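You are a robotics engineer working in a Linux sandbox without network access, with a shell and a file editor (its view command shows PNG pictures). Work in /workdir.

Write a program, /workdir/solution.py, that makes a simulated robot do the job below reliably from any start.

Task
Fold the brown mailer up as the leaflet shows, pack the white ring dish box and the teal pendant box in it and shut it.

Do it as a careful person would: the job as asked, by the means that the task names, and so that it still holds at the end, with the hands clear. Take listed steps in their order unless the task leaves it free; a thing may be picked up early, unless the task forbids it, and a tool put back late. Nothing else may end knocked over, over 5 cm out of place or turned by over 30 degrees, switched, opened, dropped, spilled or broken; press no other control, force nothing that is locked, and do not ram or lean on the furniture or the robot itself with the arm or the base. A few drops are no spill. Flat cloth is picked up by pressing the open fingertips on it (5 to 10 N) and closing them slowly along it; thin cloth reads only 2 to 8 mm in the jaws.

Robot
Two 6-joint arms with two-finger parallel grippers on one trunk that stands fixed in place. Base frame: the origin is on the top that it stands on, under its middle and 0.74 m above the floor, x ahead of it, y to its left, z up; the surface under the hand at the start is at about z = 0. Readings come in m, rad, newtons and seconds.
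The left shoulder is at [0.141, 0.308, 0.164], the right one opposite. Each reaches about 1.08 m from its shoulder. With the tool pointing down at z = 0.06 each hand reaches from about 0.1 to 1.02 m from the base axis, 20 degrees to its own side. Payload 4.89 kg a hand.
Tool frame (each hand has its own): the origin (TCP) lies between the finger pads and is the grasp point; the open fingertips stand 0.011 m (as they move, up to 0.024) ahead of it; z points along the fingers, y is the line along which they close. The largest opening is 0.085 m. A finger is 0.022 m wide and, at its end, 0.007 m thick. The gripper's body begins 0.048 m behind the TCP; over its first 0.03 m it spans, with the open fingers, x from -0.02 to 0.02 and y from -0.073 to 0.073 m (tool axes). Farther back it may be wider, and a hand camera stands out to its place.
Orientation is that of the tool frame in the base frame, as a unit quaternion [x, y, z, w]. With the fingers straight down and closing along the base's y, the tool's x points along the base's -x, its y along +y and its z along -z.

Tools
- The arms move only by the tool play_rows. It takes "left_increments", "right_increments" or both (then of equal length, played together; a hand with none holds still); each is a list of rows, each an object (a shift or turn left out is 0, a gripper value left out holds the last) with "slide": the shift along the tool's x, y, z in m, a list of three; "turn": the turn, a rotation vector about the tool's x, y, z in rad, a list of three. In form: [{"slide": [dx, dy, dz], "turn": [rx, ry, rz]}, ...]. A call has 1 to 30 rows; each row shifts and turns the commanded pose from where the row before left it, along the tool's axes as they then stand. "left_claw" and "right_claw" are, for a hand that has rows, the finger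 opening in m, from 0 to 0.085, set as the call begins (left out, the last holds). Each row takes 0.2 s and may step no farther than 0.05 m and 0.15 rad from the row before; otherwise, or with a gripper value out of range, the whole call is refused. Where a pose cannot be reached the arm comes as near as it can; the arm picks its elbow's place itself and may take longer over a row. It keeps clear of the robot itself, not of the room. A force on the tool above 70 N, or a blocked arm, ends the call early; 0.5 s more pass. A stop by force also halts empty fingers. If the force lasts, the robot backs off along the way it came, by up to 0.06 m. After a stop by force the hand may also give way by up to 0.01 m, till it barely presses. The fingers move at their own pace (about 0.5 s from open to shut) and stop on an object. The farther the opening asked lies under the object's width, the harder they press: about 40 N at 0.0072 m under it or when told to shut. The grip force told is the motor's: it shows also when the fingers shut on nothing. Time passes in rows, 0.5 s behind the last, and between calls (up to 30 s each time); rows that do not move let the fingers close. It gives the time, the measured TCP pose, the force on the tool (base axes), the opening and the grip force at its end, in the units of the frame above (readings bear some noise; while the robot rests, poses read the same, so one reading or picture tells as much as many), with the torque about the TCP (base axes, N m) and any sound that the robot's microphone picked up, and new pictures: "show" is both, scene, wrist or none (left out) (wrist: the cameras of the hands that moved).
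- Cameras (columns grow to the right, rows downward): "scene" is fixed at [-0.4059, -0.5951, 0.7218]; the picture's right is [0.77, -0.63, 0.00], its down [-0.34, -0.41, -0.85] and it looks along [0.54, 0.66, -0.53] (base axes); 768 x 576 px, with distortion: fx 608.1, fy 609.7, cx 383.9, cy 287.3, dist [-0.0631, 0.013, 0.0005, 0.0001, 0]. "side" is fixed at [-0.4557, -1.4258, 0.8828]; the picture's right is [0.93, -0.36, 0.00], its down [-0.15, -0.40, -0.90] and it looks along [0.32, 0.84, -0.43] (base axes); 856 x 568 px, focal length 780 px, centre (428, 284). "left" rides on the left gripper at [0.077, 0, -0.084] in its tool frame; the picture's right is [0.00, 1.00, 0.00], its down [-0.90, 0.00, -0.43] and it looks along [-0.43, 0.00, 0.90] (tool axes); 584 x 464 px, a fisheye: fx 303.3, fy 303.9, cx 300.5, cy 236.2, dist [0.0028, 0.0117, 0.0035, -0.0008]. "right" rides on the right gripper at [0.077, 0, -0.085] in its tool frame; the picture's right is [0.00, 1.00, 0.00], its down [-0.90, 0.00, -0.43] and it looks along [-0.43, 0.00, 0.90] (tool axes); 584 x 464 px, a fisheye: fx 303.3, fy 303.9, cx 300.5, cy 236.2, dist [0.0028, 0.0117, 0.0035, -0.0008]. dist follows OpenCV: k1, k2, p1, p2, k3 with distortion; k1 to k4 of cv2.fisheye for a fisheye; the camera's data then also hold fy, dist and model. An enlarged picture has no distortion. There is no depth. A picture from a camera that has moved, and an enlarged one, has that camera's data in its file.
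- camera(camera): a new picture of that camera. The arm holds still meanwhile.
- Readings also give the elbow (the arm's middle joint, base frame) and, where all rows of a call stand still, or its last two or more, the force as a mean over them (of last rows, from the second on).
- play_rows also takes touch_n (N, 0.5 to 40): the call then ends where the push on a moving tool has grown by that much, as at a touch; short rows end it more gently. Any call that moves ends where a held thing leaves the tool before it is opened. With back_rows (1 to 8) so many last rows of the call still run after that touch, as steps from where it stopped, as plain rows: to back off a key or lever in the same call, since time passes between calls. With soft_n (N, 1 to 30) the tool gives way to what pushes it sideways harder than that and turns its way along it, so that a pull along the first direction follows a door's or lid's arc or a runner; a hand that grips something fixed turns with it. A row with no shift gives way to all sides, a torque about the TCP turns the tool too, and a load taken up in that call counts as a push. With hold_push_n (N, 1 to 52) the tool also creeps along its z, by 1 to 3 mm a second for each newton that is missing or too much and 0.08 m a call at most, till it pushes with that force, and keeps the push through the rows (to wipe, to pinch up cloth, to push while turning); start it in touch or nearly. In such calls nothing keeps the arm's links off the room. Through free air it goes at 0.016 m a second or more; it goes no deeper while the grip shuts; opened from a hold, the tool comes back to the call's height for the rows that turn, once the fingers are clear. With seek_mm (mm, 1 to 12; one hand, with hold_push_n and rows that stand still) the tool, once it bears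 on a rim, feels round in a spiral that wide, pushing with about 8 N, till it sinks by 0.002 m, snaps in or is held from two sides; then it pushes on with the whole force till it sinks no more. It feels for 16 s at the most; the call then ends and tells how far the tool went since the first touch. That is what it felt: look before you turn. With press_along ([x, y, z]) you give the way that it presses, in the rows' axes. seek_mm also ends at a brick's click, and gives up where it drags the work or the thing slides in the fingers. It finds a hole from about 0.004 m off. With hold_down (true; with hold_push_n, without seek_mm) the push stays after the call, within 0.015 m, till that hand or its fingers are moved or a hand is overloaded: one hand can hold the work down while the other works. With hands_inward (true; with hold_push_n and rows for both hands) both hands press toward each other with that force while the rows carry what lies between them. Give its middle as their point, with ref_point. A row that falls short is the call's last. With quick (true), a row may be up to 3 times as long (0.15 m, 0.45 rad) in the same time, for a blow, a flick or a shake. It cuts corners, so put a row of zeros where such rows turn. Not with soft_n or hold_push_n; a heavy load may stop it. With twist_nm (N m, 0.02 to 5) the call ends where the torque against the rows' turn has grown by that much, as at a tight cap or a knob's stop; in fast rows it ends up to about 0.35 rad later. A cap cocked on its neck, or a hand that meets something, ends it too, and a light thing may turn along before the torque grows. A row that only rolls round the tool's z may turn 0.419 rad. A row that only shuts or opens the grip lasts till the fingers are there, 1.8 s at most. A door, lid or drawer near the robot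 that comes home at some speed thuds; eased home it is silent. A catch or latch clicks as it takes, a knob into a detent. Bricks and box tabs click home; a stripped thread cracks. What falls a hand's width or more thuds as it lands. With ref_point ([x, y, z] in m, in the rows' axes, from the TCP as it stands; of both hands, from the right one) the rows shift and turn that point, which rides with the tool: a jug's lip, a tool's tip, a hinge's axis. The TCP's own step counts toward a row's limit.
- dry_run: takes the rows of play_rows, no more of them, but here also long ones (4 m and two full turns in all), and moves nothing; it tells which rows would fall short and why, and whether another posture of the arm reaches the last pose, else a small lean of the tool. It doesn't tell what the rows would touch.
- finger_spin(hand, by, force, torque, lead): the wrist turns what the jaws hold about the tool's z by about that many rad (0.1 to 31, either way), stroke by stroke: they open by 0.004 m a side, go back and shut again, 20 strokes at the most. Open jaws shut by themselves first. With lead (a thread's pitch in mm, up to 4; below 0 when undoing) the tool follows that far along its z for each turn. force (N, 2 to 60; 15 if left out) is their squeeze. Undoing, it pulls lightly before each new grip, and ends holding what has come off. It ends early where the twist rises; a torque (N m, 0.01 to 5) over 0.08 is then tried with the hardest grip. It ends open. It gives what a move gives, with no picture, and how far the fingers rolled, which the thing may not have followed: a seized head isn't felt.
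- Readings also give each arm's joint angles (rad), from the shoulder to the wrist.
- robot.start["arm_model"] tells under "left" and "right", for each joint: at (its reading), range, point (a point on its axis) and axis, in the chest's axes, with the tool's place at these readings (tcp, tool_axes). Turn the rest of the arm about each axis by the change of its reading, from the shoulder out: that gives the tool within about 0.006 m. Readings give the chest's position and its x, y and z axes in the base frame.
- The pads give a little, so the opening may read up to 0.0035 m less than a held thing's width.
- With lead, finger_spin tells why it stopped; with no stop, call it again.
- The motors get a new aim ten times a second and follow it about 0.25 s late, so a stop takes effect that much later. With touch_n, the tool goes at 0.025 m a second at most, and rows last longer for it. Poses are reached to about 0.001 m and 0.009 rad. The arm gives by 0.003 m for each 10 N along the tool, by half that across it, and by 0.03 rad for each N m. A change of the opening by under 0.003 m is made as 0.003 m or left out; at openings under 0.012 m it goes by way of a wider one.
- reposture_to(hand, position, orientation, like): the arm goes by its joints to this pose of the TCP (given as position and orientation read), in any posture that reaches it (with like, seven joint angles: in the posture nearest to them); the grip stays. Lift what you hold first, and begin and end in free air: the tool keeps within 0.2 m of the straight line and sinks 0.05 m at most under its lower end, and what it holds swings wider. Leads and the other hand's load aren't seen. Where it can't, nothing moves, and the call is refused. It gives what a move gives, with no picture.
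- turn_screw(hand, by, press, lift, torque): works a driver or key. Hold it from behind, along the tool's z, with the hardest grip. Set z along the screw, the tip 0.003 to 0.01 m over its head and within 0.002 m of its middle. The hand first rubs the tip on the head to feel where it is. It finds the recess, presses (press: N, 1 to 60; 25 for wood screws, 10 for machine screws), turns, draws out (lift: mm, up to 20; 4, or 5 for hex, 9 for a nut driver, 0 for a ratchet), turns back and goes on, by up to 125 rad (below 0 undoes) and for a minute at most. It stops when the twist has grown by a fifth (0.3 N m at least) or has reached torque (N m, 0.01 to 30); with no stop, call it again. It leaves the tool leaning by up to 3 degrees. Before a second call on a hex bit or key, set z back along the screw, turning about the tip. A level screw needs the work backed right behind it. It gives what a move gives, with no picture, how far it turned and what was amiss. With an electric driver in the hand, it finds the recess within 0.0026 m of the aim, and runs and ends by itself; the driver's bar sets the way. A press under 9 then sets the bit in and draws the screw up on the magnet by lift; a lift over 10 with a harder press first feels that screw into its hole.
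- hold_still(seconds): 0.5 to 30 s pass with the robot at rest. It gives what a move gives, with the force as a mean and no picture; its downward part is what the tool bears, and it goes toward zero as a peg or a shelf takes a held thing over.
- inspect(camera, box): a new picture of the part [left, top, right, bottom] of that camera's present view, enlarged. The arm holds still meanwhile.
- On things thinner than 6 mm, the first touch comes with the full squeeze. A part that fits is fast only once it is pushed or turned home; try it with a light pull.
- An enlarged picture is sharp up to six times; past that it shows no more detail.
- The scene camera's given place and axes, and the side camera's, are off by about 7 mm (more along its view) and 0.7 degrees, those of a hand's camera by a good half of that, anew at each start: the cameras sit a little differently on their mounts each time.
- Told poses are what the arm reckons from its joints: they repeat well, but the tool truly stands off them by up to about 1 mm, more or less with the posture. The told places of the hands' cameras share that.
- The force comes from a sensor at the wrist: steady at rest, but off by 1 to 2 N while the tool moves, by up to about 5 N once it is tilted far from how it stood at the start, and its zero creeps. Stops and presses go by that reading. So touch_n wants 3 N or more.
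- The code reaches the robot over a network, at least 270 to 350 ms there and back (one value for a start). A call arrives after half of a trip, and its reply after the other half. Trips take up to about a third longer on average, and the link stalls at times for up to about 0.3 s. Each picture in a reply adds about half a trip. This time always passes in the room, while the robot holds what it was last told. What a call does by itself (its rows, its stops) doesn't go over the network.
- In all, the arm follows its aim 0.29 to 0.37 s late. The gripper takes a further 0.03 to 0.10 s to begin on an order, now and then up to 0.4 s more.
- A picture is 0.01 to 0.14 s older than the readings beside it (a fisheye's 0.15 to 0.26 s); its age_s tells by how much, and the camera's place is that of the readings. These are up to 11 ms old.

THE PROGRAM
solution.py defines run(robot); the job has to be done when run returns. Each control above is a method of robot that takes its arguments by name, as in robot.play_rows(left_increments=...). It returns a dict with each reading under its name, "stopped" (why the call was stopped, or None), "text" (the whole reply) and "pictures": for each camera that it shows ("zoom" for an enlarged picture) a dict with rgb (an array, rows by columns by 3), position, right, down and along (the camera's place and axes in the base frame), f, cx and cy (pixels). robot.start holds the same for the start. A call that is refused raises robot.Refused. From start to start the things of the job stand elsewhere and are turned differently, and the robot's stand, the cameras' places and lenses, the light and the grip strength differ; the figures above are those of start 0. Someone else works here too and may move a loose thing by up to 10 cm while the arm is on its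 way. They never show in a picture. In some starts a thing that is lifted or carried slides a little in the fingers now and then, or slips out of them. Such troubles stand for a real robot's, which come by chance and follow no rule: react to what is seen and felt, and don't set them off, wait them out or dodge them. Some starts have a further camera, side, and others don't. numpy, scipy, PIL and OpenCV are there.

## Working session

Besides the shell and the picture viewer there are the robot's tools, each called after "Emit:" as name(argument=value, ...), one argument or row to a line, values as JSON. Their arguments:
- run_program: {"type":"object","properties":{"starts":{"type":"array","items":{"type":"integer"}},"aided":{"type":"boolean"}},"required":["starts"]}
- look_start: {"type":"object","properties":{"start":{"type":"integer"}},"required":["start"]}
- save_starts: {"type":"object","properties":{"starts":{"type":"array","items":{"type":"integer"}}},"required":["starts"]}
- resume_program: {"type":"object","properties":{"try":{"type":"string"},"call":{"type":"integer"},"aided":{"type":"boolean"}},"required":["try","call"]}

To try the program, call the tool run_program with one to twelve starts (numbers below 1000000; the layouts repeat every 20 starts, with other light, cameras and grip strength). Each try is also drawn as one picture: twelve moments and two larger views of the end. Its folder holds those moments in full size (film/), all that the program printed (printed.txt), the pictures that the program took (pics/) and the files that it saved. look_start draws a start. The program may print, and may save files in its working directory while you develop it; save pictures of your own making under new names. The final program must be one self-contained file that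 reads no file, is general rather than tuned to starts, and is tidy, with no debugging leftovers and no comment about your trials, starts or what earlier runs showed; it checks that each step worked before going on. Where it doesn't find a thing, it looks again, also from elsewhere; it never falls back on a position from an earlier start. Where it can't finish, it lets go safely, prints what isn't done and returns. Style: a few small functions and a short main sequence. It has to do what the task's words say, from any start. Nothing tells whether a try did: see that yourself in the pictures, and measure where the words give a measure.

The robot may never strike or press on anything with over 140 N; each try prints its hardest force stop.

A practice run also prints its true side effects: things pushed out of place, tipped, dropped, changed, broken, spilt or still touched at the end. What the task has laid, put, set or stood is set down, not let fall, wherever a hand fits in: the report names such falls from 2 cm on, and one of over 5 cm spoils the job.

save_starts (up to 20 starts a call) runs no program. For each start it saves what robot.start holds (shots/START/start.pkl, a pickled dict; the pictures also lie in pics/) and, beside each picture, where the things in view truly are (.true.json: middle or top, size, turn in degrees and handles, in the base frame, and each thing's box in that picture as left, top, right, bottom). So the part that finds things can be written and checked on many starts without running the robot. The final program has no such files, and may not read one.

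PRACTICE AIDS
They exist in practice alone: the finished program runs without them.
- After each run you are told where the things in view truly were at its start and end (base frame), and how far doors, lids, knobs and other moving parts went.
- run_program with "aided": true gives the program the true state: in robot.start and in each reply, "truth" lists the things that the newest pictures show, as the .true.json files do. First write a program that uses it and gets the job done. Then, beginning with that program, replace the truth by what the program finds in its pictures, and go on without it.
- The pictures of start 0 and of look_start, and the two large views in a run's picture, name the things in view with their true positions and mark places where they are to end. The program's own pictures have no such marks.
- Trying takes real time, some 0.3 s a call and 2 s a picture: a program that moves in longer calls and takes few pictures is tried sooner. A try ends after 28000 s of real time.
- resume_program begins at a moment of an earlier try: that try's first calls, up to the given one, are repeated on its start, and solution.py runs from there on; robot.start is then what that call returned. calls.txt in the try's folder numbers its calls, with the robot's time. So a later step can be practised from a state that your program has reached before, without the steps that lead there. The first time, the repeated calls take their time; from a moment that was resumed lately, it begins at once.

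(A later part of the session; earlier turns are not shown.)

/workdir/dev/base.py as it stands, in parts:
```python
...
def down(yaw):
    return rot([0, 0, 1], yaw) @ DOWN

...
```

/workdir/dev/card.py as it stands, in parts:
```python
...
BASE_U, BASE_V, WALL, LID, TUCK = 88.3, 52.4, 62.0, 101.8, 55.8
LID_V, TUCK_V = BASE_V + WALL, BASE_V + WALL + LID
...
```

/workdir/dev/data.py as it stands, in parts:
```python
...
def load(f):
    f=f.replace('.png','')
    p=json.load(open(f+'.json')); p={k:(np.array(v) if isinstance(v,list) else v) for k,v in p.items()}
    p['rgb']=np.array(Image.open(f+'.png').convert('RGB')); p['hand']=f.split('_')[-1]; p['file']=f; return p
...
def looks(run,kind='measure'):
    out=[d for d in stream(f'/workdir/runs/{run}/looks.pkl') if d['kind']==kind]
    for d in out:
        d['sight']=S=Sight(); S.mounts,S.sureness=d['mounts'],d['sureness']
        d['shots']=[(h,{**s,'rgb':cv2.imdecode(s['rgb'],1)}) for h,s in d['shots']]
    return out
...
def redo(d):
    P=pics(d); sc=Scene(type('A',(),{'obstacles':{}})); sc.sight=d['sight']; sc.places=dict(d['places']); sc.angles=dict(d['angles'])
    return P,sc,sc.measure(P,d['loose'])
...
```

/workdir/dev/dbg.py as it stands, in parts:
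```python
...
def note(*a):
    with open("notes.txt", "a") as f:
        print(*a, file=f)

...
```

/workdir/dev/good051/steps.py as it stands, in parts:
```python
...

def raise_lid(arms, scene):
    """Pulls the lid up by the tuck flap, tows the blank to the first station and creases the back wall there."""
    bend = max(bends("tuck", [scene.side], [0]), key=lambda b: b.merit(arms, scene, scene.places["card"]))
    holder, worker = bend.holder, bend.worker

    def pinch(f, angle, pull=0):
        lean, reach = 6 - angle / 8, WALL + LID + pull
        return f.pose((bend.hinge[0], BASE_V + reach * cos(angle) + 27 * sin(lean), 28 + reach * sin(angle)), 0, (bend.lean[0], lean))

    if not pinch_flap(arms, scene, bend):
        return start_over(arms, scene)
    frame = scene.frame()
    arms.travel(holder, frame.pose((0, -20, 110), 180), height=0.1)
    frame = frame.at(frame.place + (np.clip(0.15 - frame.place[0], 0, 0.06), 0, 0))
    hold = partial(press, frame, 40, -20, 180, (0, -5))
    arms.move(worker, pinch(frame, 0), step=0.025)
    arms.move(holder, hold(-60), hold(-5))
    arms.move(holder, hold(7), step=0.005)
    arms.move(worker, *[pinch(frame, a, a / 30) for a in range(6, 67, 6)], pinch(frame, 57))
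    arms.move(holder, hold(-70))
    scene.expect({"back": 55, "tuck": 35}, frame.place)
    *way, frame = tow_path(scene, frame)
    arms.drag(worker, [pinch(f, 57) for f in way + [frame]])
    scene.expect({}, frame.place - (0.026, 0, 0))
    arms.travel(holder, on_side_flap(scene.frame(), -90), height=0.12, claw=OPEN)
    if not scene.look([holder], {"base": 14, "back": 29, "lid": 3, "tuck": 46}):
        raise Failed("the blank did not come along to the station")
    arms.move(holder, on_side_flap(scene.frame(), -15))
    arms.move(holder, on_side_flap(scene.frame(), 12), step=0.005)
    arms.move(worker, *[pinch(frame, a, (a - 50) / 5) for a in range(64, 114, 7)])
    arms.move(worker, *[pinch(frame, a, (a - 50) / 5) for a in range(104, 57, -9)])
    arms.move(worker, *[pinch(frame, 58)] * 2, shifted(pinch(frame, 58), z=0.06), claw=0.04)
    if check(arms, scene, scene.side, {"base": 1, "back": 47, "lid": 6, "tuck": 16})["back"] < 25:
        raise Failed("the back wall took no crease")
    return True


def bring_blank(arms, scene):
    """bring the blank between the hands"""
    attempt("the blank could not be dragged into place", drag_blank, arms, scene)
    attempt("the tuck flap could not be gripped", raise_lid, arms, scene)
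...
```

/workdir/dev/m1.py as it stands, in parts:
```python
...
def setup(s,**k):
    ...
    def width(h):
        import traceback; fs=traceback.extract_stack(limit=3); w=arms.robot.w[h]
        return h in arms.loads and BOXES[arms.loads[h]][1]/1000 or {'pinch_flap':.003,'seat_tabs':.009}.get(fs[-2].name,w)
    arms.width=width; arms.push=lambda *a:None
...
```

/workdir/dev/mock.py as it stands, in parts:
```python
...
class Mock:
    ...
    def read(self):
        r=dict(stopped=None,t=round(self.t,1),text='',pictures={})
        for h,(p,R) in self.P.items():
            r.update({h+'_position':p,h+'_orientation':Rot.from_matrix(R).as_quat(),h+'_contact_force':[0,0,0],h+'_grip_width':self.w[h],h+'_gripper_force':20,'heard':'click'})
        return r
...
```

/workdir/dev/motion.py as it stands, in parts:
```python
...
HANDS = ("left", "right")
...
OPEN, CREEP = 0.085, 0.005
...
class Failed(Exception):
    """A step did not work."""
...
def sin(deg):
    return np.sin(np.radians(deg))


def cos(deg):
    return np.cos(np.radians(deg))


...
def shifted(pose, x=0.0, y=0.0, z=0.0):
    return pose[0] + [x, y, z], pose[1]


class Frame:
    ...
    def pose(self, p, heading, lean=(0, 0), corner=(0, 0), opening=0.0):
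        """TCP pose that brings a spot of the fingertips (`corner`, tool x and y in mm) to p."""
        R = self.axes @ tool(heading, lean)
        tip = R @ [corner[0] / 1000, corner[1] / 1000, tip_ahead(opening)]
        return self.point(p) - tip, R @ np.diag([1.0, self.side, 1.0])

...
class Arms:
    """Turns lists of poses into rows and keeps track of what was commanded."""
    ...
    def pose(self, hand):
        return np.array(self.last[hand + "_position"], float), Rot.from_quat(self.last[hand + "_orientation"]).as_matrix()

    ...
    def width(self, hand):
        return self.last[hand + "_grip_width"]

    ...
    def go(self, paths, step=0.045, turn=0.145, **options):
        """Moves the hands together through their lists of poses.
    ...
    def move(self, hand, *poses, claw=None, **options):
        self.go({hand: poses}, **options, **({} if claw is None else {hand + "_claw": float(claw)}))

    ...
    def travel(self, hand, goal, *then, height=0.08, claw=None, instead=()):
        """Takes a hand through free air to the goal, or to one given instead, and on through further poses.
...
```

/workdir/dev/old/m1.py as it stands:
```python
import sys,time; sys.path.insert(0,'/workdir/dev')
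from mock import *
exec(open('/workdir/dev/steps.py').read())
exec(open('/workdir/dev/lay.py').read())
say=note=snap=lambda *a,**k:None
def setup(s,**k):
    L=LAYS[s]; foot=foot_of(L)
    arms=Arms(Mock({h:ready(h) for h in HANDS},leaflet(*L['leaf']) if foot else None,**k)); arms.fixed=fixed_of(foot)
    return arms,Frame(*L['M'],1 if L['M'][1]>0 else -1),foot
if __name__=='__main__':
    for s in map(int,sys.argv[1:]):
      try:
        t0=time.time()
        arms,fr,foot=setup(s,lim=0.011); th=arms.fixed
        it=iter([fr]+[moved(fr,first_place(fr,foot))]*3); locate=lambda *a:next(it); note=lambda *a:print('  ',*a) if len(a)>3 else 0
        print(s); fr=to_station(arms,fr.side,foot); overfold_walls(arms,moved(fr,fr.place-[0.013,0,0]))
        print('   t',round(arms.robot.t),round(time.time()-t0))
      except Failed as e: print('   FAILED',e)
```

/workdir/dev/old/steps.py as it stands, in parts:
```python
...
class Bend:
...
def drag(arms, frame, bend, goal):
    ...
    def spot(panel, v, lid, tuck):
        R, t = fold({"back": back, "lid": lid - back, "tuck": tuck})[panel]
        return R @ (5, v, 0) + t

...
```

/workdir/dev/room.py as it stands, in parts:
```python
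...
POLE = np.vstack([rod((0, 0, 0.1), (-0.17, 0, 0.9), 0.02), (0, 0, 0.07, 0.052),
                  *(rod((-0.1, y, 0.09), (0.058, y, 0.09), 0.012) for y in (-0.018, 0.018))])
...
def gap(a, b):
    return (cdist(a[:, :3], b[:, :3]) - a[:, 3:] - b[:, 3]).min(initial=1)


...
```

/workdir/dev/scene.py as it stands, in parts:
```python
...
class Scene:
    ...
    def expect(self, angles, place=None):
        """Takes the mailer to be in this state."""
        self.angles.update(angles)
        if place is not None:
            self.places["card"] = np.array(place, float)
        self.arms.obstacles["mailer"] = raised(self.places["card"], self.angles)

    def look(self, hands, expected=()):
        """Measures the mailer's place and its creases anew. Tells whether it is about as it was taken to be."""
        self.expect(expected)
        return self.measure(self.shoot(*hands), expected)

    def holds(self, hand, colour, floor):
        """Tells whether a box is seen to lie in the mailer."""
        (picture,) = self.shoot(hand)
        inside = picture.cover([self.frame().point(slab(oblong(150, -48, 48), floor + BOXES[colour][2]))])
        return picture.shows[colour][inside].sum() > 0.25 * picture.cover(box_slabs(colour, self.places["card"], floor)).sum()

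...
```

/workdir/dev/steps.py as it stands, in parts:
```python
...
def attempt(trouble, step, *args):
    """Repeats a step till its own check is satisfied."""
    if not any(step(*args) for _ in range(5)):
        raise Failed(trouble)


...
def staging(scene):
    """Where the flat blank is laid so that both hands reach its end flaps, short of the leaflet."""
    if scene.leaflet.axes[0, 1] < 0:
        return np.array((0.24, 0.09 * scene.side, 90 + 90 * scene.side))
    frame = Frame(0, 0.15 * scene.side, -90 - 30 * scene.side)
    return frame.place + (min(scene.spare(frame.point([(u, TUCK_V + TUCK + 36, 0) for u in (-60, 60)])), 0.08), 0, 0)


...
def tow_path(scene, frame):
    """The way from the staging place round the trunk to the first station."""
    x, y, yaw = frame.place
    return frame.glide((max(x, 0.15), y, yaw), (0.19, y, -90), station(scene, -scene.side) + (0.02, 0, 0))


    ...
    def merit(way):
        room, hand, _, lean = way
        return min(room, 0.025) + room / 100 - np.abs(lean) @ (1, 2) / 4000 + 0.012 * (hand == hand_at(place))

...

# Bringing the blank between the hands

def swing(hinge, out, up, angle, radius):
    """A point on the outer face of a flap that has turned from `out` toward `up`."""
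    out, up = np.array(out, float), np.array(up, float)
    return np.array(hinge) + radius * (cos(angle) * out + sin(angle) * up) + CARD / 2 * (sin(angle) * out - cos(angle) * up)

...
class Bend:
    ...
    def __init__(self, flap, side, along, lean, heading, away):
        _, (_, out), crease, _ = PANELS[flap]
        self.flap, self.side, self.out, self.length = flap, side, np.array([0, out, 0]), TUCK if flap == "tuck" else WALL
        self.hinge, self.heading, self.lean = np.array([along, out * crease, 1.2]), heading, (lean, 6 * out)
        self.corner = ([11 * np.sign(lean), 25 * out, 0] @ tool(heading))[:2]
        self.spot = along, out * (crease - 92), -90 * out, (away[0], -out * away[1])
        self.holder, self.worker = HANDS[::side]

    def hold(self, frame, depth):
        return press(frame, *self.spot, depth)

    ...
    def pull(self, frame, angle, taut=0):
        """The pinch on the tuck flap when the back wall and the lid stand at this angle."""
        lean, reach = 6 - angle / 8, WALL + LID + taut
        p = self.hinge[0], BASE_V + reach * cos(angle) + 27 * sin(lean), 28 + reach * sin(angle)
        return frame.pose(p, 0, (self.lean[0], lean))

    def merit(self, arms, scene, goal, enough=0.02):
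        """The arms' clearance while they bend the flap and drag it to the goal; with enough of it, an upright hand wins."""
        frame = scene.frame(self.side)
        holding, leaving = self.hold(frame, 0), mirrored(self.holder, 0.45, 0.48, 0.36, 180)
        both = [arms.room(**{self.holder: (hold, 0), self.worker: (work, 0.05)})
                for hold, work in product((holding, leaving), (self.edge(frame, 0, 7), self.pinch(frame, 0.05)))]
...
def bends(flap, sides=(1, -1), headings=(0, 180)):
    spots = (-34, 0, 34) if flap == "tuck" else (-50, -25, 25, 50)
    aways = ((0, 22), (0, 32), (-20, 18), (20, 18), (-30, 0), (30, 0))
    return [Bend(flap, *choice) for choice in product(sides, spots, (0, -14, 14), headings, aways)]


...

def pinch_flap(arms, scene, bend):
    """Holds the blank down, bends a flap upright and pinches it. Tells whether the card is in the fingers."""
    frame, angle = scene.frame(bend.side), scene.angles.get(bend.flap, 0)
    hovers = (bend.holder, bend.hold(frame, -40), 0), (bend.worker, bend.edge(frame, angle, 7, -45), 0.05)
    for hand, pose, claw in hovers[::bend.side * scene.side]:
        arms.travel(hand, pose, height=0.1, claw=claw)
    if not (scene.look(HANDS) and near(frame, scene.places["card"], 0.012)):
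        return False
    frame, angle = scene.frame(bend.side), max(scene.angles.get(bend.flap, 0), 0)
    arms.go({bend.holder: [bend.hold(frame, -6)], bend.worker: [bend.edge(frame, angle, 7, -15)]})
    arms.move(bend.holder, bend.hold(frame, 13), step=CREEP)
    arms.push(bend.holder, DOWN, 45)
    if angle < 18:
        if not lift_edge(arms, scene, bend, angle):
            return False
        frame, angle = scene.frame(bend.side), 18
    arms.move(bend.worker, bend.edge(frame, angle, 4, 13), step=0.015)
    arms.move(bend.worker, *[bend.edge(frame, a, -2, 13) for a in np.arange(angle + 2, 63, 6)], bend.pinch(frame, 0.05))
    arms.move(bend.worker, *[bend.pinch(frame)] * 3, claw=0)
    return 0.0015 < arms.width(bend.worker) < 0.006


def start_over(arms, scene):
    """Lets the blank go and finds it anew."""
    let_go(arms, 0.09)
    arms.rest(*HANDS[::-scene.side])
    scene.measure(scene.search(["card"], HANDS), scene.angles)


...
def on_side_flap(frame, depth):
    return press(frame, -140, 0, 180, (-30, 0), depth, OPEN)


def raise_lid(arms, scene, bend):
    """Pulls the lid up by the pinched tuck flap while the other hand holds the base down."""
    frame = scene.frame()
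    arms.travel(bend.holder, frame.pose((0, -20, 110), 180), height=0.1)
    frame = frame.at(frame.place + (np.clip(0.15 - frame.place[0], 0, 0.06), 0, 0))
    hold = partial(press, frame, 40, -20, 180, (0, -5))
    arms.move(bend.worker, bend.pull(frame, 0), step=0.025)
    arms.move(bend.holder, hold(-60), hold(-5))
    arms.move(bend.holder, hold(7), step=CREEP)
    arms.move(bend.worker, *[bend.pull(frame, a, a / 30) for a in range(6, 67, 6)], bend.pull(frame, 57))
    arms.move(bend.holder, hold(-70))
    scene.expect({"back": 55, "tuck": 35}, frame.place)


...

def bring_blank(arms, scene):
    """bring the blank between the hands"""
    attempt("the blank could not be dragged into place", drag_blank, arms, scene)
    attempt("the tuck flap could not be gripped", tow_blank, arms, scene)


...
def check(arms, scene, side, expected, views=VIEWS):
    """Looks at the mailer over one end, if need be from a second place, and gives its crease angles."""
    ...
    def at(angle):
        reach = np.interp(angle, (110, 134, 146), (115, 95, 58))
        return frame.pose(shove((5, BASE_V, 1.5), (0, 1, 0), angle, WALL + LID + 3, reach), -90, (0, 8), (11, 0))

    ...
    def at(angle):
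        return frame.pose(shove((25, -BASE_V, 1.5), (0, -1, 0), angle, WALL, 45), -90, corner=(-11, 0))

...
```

View /workdir/tmp/a.png

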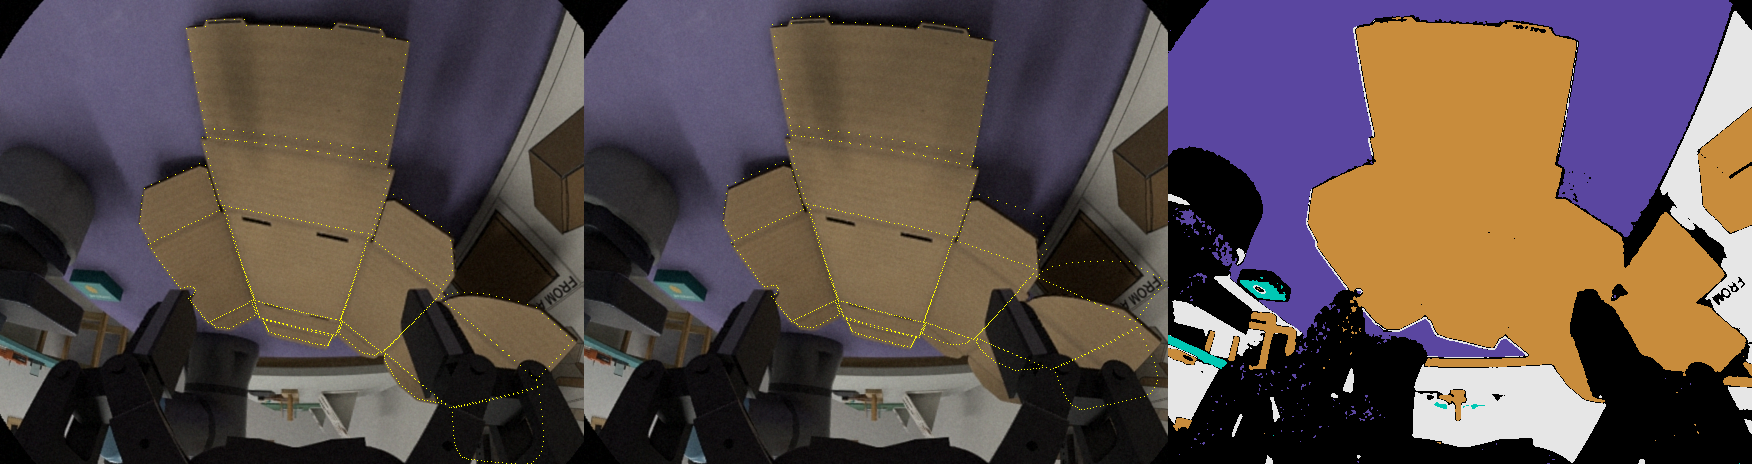

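```bash
cd /workdir/dev && cat ed.py && cat > e14.py <<'E'
from ed import *
import re
s=open('steps.py').read()
def rep(a,b):
    global s
    assert s.count(a)==1,(s.count(a),a); s=s.replace(a,b)
rep('''        self.holder, self.worker = HANDS[::side]

    def hold''','''        self.holder, self.worker = HANDS[::side]
        self.slid = 0.0

    def hold''')
rep('''        """The pinch on the tuck flap when the back wall and the lid stand at this angle."""
        lean, reach = 6 - angle / 8, WALL + LID + taut
        p = self.hinge[0], BASE_V + reach * cos(angle) + 27 * sin(lean), 28 + reach * sin(angle)
        return frame.pose(p, 0, (self.lean[0], lean))
''','''        """The pinch on the tuck flap when the back wall and the lid stand at this angle."""
        lean, reach = 6 - angle / 8, WALL + LID + taut
        p = self.hinge[0], BASE_V + reach * cos(angle) + 27 * sin(lean), 28 + self.slid + reach * sin(angle)
        return frame.pose(p, 0, (self.lean[0], lean))

    def catch(self, scene):
        """The fingers on both sides of the tuck flap of a lid that stands off the table."""
        p = spot(scene.angles, "tuck", self.hinge[0], TUCK_V + 40) - (0, 0, 12)
        return scene.frame().pose(p, 0, (self.lean[0], 0))
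''')
rep('''def pinch_flap(''','''def pinched(arms, hand):
    return 0.0015 < arms.width(hand) < 0.006


def pinch_flap(''')
rep("    return 0.0015 < arms.width(bend.worker) < 0.006\n","    return pinched(arms, bend.worker)\n")
a,b=s.index("def raise_lid("),s.index("def bring_blank(")
s=s[:a]+'''def raise_lid(arms, scene):
    """Pinches the tuck flap and pulls the lid up by it while the other hand holds the base down. Gives the bend if it holds."""
    bend = max(bends("tuck", [scene.side], [0]), key=lambda b: b.merit(arms, scene, scene.places["card"]))
    if not pinch_flap(arms, scene, bend):
        return None
    frame = scene.frame()
    arms.travel(bend.holder, frame.pose((0, -20, 110), 180), height=0.1)
    frame = frame.at(frame.place + (np.clip(0.15 - frame.place[0], 0, 0.06), 0, 0))
    hold = partial(press, frame, 40, -20, 180, (0, -5))
    arms.move(bend.worker, bend.pull(frame, 0), step=0.025)
    arms.move(bend.holder, hold(-60), hold(-5))
    arms.move(bend.holder, hold(7), step=CREEP)
    arms.move(bend.worker, *[bend.pull(frame, a, a / 30) for a in range(6, 67, 6)], bend.pull(frame, 57))
    arms.move(bend.holder, hold(-70))
    scene.expect({"back": 55, "tuck": 35}, frame.place)
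    return bend


def catch_lid(arms, scene):
    """Pinches the tuck flap of a raised lid that has left the fingers. Gives the bend if it holds."""
    def room(bend):
        return arms.room(**{bend.worker: (bend.catch(scene), 0.034)})

    bend = max(bends("tuck", [scene.side], [0]), key=lambda b: min(room(b), 0.01) - (abs(b.hinge[0]) + abs(b.lean[0])) / 9000)
    if room(bend) < -0.005:
        raise Failed("the tuck flap lies too near the leaflet")
    pinch = bend.catch(scene)
    arms.travel(bend.worker, shifted(pinch, z=0.06), pinch, height=0.19, claw=0.034)
    arms.move(bend.worker, *[pinch] * 3, claw=0)
    scene.expect({}, scene.places["card"] + TRAIL * scene.frame().axes[:, 1])
    return bend if pinched(arms, bend.worker) else None


def take_up_slack(arms, scene, bend, frame):
    """Raises the hand by as much as the tuck flap is seen to have slid in the fingers. Tells whether the blank still hangs there."""
    scene.expect(HANGING, frame.place - (TRAIL, 0, 0))
    arms.travel(bend.holder, on_side_flap(scene.frame(), -90), height=0.12, claw=OPEN)
    for _ in range(4):
        if not (pinched(arms, bend.worker) and scene.look([bend.holder])):
            break
        slack = (spot(HANGING, "lid", 0, TUCK_V) - spot(scene.angles, "lid", 0, TUCK_V))[2]
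        if slack < 4:
            return True
        bend.slid += slack
        arms.move(bend.worker, bend.pull(frame, 57), step=CREEP)
    return False


def crease_back_wall(arms, scene, bend, frame):
    """Holds the towed blank down by a side flap, swings the taut lid past upright and lets it go. Tells whether it stays up."""
    arms.move(bend.holder, on_side_flap(scene.frame(), -15))
    arms.move(bend.holder, on_side_flap(scene.frame(), 12), step=CREEP)
    for arc in (range(64, 114, 7), range(104, 57, -9)):
        arms.move(bend.worker, *[bend.pull(frame, a, (a - 54) / 2.8) for a in arc])
    slack = bend.pull(frame, 58)
    arms.move(bend.worker, slack, slack, shifted(slack, z=0.06), claw=0.04)
    return check(arms, scene, scene.side, {"base": 1, "back": 47, "lid": 6, "tuck": 16})["back"] > 36


def tow_blank(arms, scene):
    """Tows the blank to the first station by its raised lid. Tells whether it arrived and its back wall could be creased."""
    bend = catch_lid(arms, scene) if scene.angles.get("back", 0) > 10 else raise_lid(arms, scene)
    if bend:
        *way, frame = tow_path(scene, scene.frame())
        arms.drag(bend.worker, [bend.pull(f, 57) for f in way + [frame]])
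        if pinched(arms, bend.worker) and take_up_slack(arms, scene, bend, frame) and crease_back_wall(arms, scene, bend, frame):
            return True
        scene.expect({**HANGING, "base": 0})
    start_over(arms, scene)
    return False


'''+s[b:]
rep('attempt("the tuck flap could not be gripped", tow_blank','attempt("the blank could not be towed between the hands", tow_blank')
rep('''# Bringing the blank between the hands

''','''# Bringing the blank between the hands

HANGING, TRAIL = {"base": 14.5, "back": 27.5, "lid": 2, "tuck": 46}, 0.028


''')
open('steps.py','w').write(s)
E
python e14.py && cat > q15.py <<'E'
from data import *
from multiprocessing import Pool
def est(d):
    d['loose']=[]; d['angles'].update(HANGING); d['places']['card']=d['places']['card']-(0.002,0,0)
    P,sc,ok=redo(d); return ok,(spot(HANGING,'lid',0,TUCK_V)-spot(sc.angles,'lid',0,TUCK_V))[2],sc
def one(run):
    try: L=looks(run)
    except Exception as e: return None
    I=[i for i,d in enumerate(L) if 'base' in d['loose'] and d['angles'].get('base',0)>10]
    if not I: return None
    d=L[I[0]]; ok,s,sc=est(d); e=sc.places['card']-np.array(d['T']['M'])[[0,1,3]]
    d=L[I[0]+1]; P,sc,ok2=redo(d)
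    return ok,s,1000*e[0],1000*e[1],e[2],sc.angles['back'],sc.angles['lid'],sc.angles['base']
runs=[os.path.basename(r) for r in sorted(glob.glob('/workdir/runs/0[45]*')) if os.path.exists(r+'/looks.pkl') and r[14:17]>='046']
with Pool(os.cpu_count()) as p: z=np.array([o for o in p.map(one,runs) if o])
print(len(z),z.mean(0),z.std(0),z.min(0),z.max(0),sep='\n')
L=looks('054_start151'); i=[i for i,d in enumerate(L) if 'base' in d['loose'] and d['angles'].get('base',0)>10][0]
L[i]['shots']=[('left',load('/workdir/runs/053_start151/pics/132_left'))]; r=est(L[i]); print(r[:2],r[2].places['card'])
for k,f in ((1,'140_right'),(2,'148_right')):
    d=L[i+k]; d['shots']=[('right',load('/workdir/runs/053_start151/pics/'+f))]; d['places']['card']-=(0.007,0,0); P,sc,ok=redo(d); print(ok,{k:round(v) for k,v in sc.angles.items()})
E
OMP_NUM_THREADS=1 python q15.py
```

```text
def sub(f,*pairs):
    s=open(f'/workdir/dev/{f}.py').read()
    for a,b in zip(pairs[::2],pairs[1::2]):
        assert s.count(a)==1,(f,s.count(a),a)
        s=s.replace(a,b)
    open(f'/workdir/dev/{f}.py','w').write(s)
def fun(f,name,text):
    """replace a whole def"""
    import ast
    s=open(f'/workdir/dev/{f}.py').read(); L=s.split('\n')
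    (n,)=[n for n in ast.walk(ast.parse(s)) if isinstance(n,(ast.FunctionDef,ast.ClassDef)) and n.name==name]
    L[n.lineno-1:n.end_lineno+(0 if text else 1 if n.col_offset else 2)]=text.strip('\n').split('\n') if text else []
    open(f'/workdir/dev/{f}.py','w').write('\n'.join(L))
50
[ 1.    -0.104  1.338  0.259 -0.066 43.474  1.912  1.061]
[0.    1.129 0.802 0.957 0.222 1.169 1.086 0.471]
[ 1.    -3.201 -0.527 -1.835 -0.587 40.631 -0.17   0.17 ]
[ 1.     1.65   3.034  2.676  0.384 45.713  5.411  1.981]
(True, np.float64(14.789807518273903)) [  0.199  -0.117 -89.87 ]
True {'front': 46, 'tuck': 16, 'back': 37, 'base': 0, 'lid': 11}
True {'front': 46, 'tuck': 19, 'back': 83, 'base': 1, 'lid': 11}
```

```bash
cd /workdir/dev && sed -i "s/{'pinch_flap':.003,/{'pinched':.003,/" m1.py && cat > m7.py <<'E'
from m1 import *
for s in range(20):
    arms,sc=setup(s,verbose=False); sc.places['card']=staging(sc); f=sc.frame(); f=f.at(f.place+(np.clip(0.15-f.place[0],0,0.06),0,0)); out=[]
    for g in [f]+tow_path(sc,f)[2::3]:
        sc.expect({**HANGING,'base':0,'back':26,'tuck':42},g.place-0.025*g.axes[:,1])
        r=[(arms.room(**{b.worker:(b.catch(sc),0.034)}),b.hinge[0],b.lean[0]) for b in bends('tuck',[sc.side],[0])[::6]]
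        b=max(r,key=lambda x:min(x[0],.01)-(abs(x[1])+abs(x[2]))/9000); card=gap(arms.obstacles['mailer'],arms.obstacles['fixed'][len(POLE):-1])+.012
        out.append(f"{b[0]*1000:4.0f}/{card*1000:3.0f}({b[1]:.0f},{b[2]})".ljust(17))
    print(str(s).ljust(2),*out)
E
OMP_NUM_THREADS=1 python m7.py; cat > inj.py <<'E'


_drag0, _crease0, _survey0, PLAN = Arms.drag, crease_back_wall, survey, {}
TABLE = {62: ("slide", 15), 42: ("swing", 15), 116: ("swing", 10), 85: ("slide", 23), 44: ("drop", 13), 113: ("drop", 4), 147: ("drop", 16),
         107: ("drop", 18), 99: ("late", 0), 39: ("drop", 0), 1: ("none", 0), 55: ("none", 0)}
def drag(self, hand, poses):
    import sys
    f = sys._getframe(1)
    if "kind" not in PLAN:
        x = [t["centre"][0] for t in self.robot.start["truth"] if t["name"] == "brown mailer"][0]
        PLAN["kind"], PLAN["by"] = TABLE.get(round(1000 * x), ("none", 0))
    kind, by = PLAN["kind"], PLAN["by"]
    if f.f_code.co_name != "tow_blank" or kind not in ("slide", "drop"): return _drag0(self, hand, poses)
    PLAN["kind"] = None; note("INJECT", kind, by)
    if kind == "slide":
        f.f_locals["bend"].slid -= by
        return _drag0(self, hand, poses[:5] + [shifted(p, z=-by / 1000) for p in poses[5:]])
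    _drag0(self, hand, [self.aim[hand]] + poses[:by])
    self.move(hand, self.aim[hand], shifted(self.aim[hand], z=0.03), claw=0.012); self.move(hand, *[self.aim[hand]] * 3, claw=0)
    _drag0(self, hand, poses[by:] + poses[-1:])
def crease_back_wall(arms, scene, bend, frame):
    kind, PLAN["kind"] = PLAN["kind"], None
    if kind == "swing": bend.slid -= PLAN["by"]; note("INJECT", kind)
    if kind == "late":
        note("INJECT", kind)
        arms.move(bend.worker, arms.aim[bend.worker], shifted(arms.aim[bend.worker], z=0.03), claw=0.012); arms.move(bend.worker, *[arms.aim[bend.worker]] * 3, claw=0)
    return _crease0(arms, scene, bend, frame)
Arms.drag = drag
E
cd .. && ./mk -u fold_walls inj
```

```text
0    93/ 79(0,0)       49/ 35(0,0)        8/  3(0,14)     -20/  2(0,0)      -15/  4(0,0)      -18/  5(34,14)     27/  6(0,0)    
1    92/ 88(0,0)       85/ 81(0,0)       77/ 74(0,0)       45/ 68(0,0)       25/ 54(0,0)       -2/ 25(0,0)      -26/  6(0,0)    
2   118/ 86(0,0)      114/ 82(0,0)      109/ 78(0,0)       68/ 68(0,0)       38/ 62(0,0)       34/ 59(0,0)       31/ 56(0,0)    
3   123/ 92(0,0)      119/ 88(0,0)      116/ 84(0,0)       62/ 77(0,0)       38/ 70(0,0)       78/ 56(0,0)      145/117(0,0)    
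4    99/ 62(0,0)       95/ 58(0,0)       91/ 54(0,0)       47/ 42(0,0)       14/ 36(0,0)       17/ 39(0,0)       28/ 41(0,0)    
5    98/103(0,0)       94/ 98(0,0)       89/ 94(0,0)       61/ 88(0,0)       45/ 69(0,0)       10/ 44(0,0)       96/ 44(0,0)    
6    92/ 90(0,0)       85/ 83(0,0)       77/ 76(0,0)       46/ 70(0,0)       28/ 55(0,0)       21/ 33(34,0)      94/ 36(0,0)    
7   145/268(0,0)      145/268(0,0)      145/268(0,0)      145/336(0,0)      145/371(0,0)      145/409(0,0)      145/449(0,0)    
8   145/224(0,0)      145/224(0,0)      145/224(0,0)      145/282(0,0)      145/359(0,0)      145/382(0,0)      145/404(0,0)    
9   145/135(0,0)      145/130(0,0)      145/126(0,0)      116/116(0,0)       85/110(0,0)       82/107(0,0)      145/111(0,0)    
10  145/239(0,0)      145/239(0,0)      145/239(0,0)      145/322(0,0)      145/363(0,0)      145/383(0,0)      145/417(0,0)    
11  131/ 85(0,0)      127/ 81(0,0)      123/ 77(0,0)       77/ 62(0,0)       42/ 57(0,0)       52/ 68(0,0)       71/ 79(0,0)    
12   93/ 70(0,0)       76/ 53(0,0)       59/ 37(0,0)       20/ 29(0,0)       -5/ 23(0,14)     -17/ 12(0,0)        1/  5(34,14)  
13  145/232(0,0)      145/232(0,0)      145/232(0,0)      145/294(0,0)      145/347(0,0)      145/380(0,0)      145/413(0,0)    
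14   92/ 46(0,0)       87/ 41(0,0)       81/ 37(0,0)       36/ 21(0,0)        8/ 16(34,0)      24/ 28(0,0)       85/ 49(0,0)    
15   93/ 85(0,0)       75/ 67(0,0)       57/ 50(0,0)       25/ 45(0,0)        5/ 34(0,0)       23/ 12(34,0)      94/ 32(0,0)    
16  140/115(0,0)      136/111(0,0)      132/107(0,0)       90/ 99(0,0)       63/ 93(0,0)       74/ 81(0,0)      145/106(0,0)    
17  145/224(0,0)      145/224(0,0)      145/224(0,0)      145/282(0,0)      145/359(0,0)      145/382(0,0)      145/404(0,0)    
18  145/113(0,0)      145/109(0,0)      145/105(0,0)      102/ 92(0,0)       68/ 86(0,0)       75/ 93(0,0)      145/103(0,0)    
19  145/124(0,0)      145/119(0,0)      145/115(0,0)      112/102(0,0)       78/ 96(0,0)       85/103(0,0)      138/113(0,0)    
```

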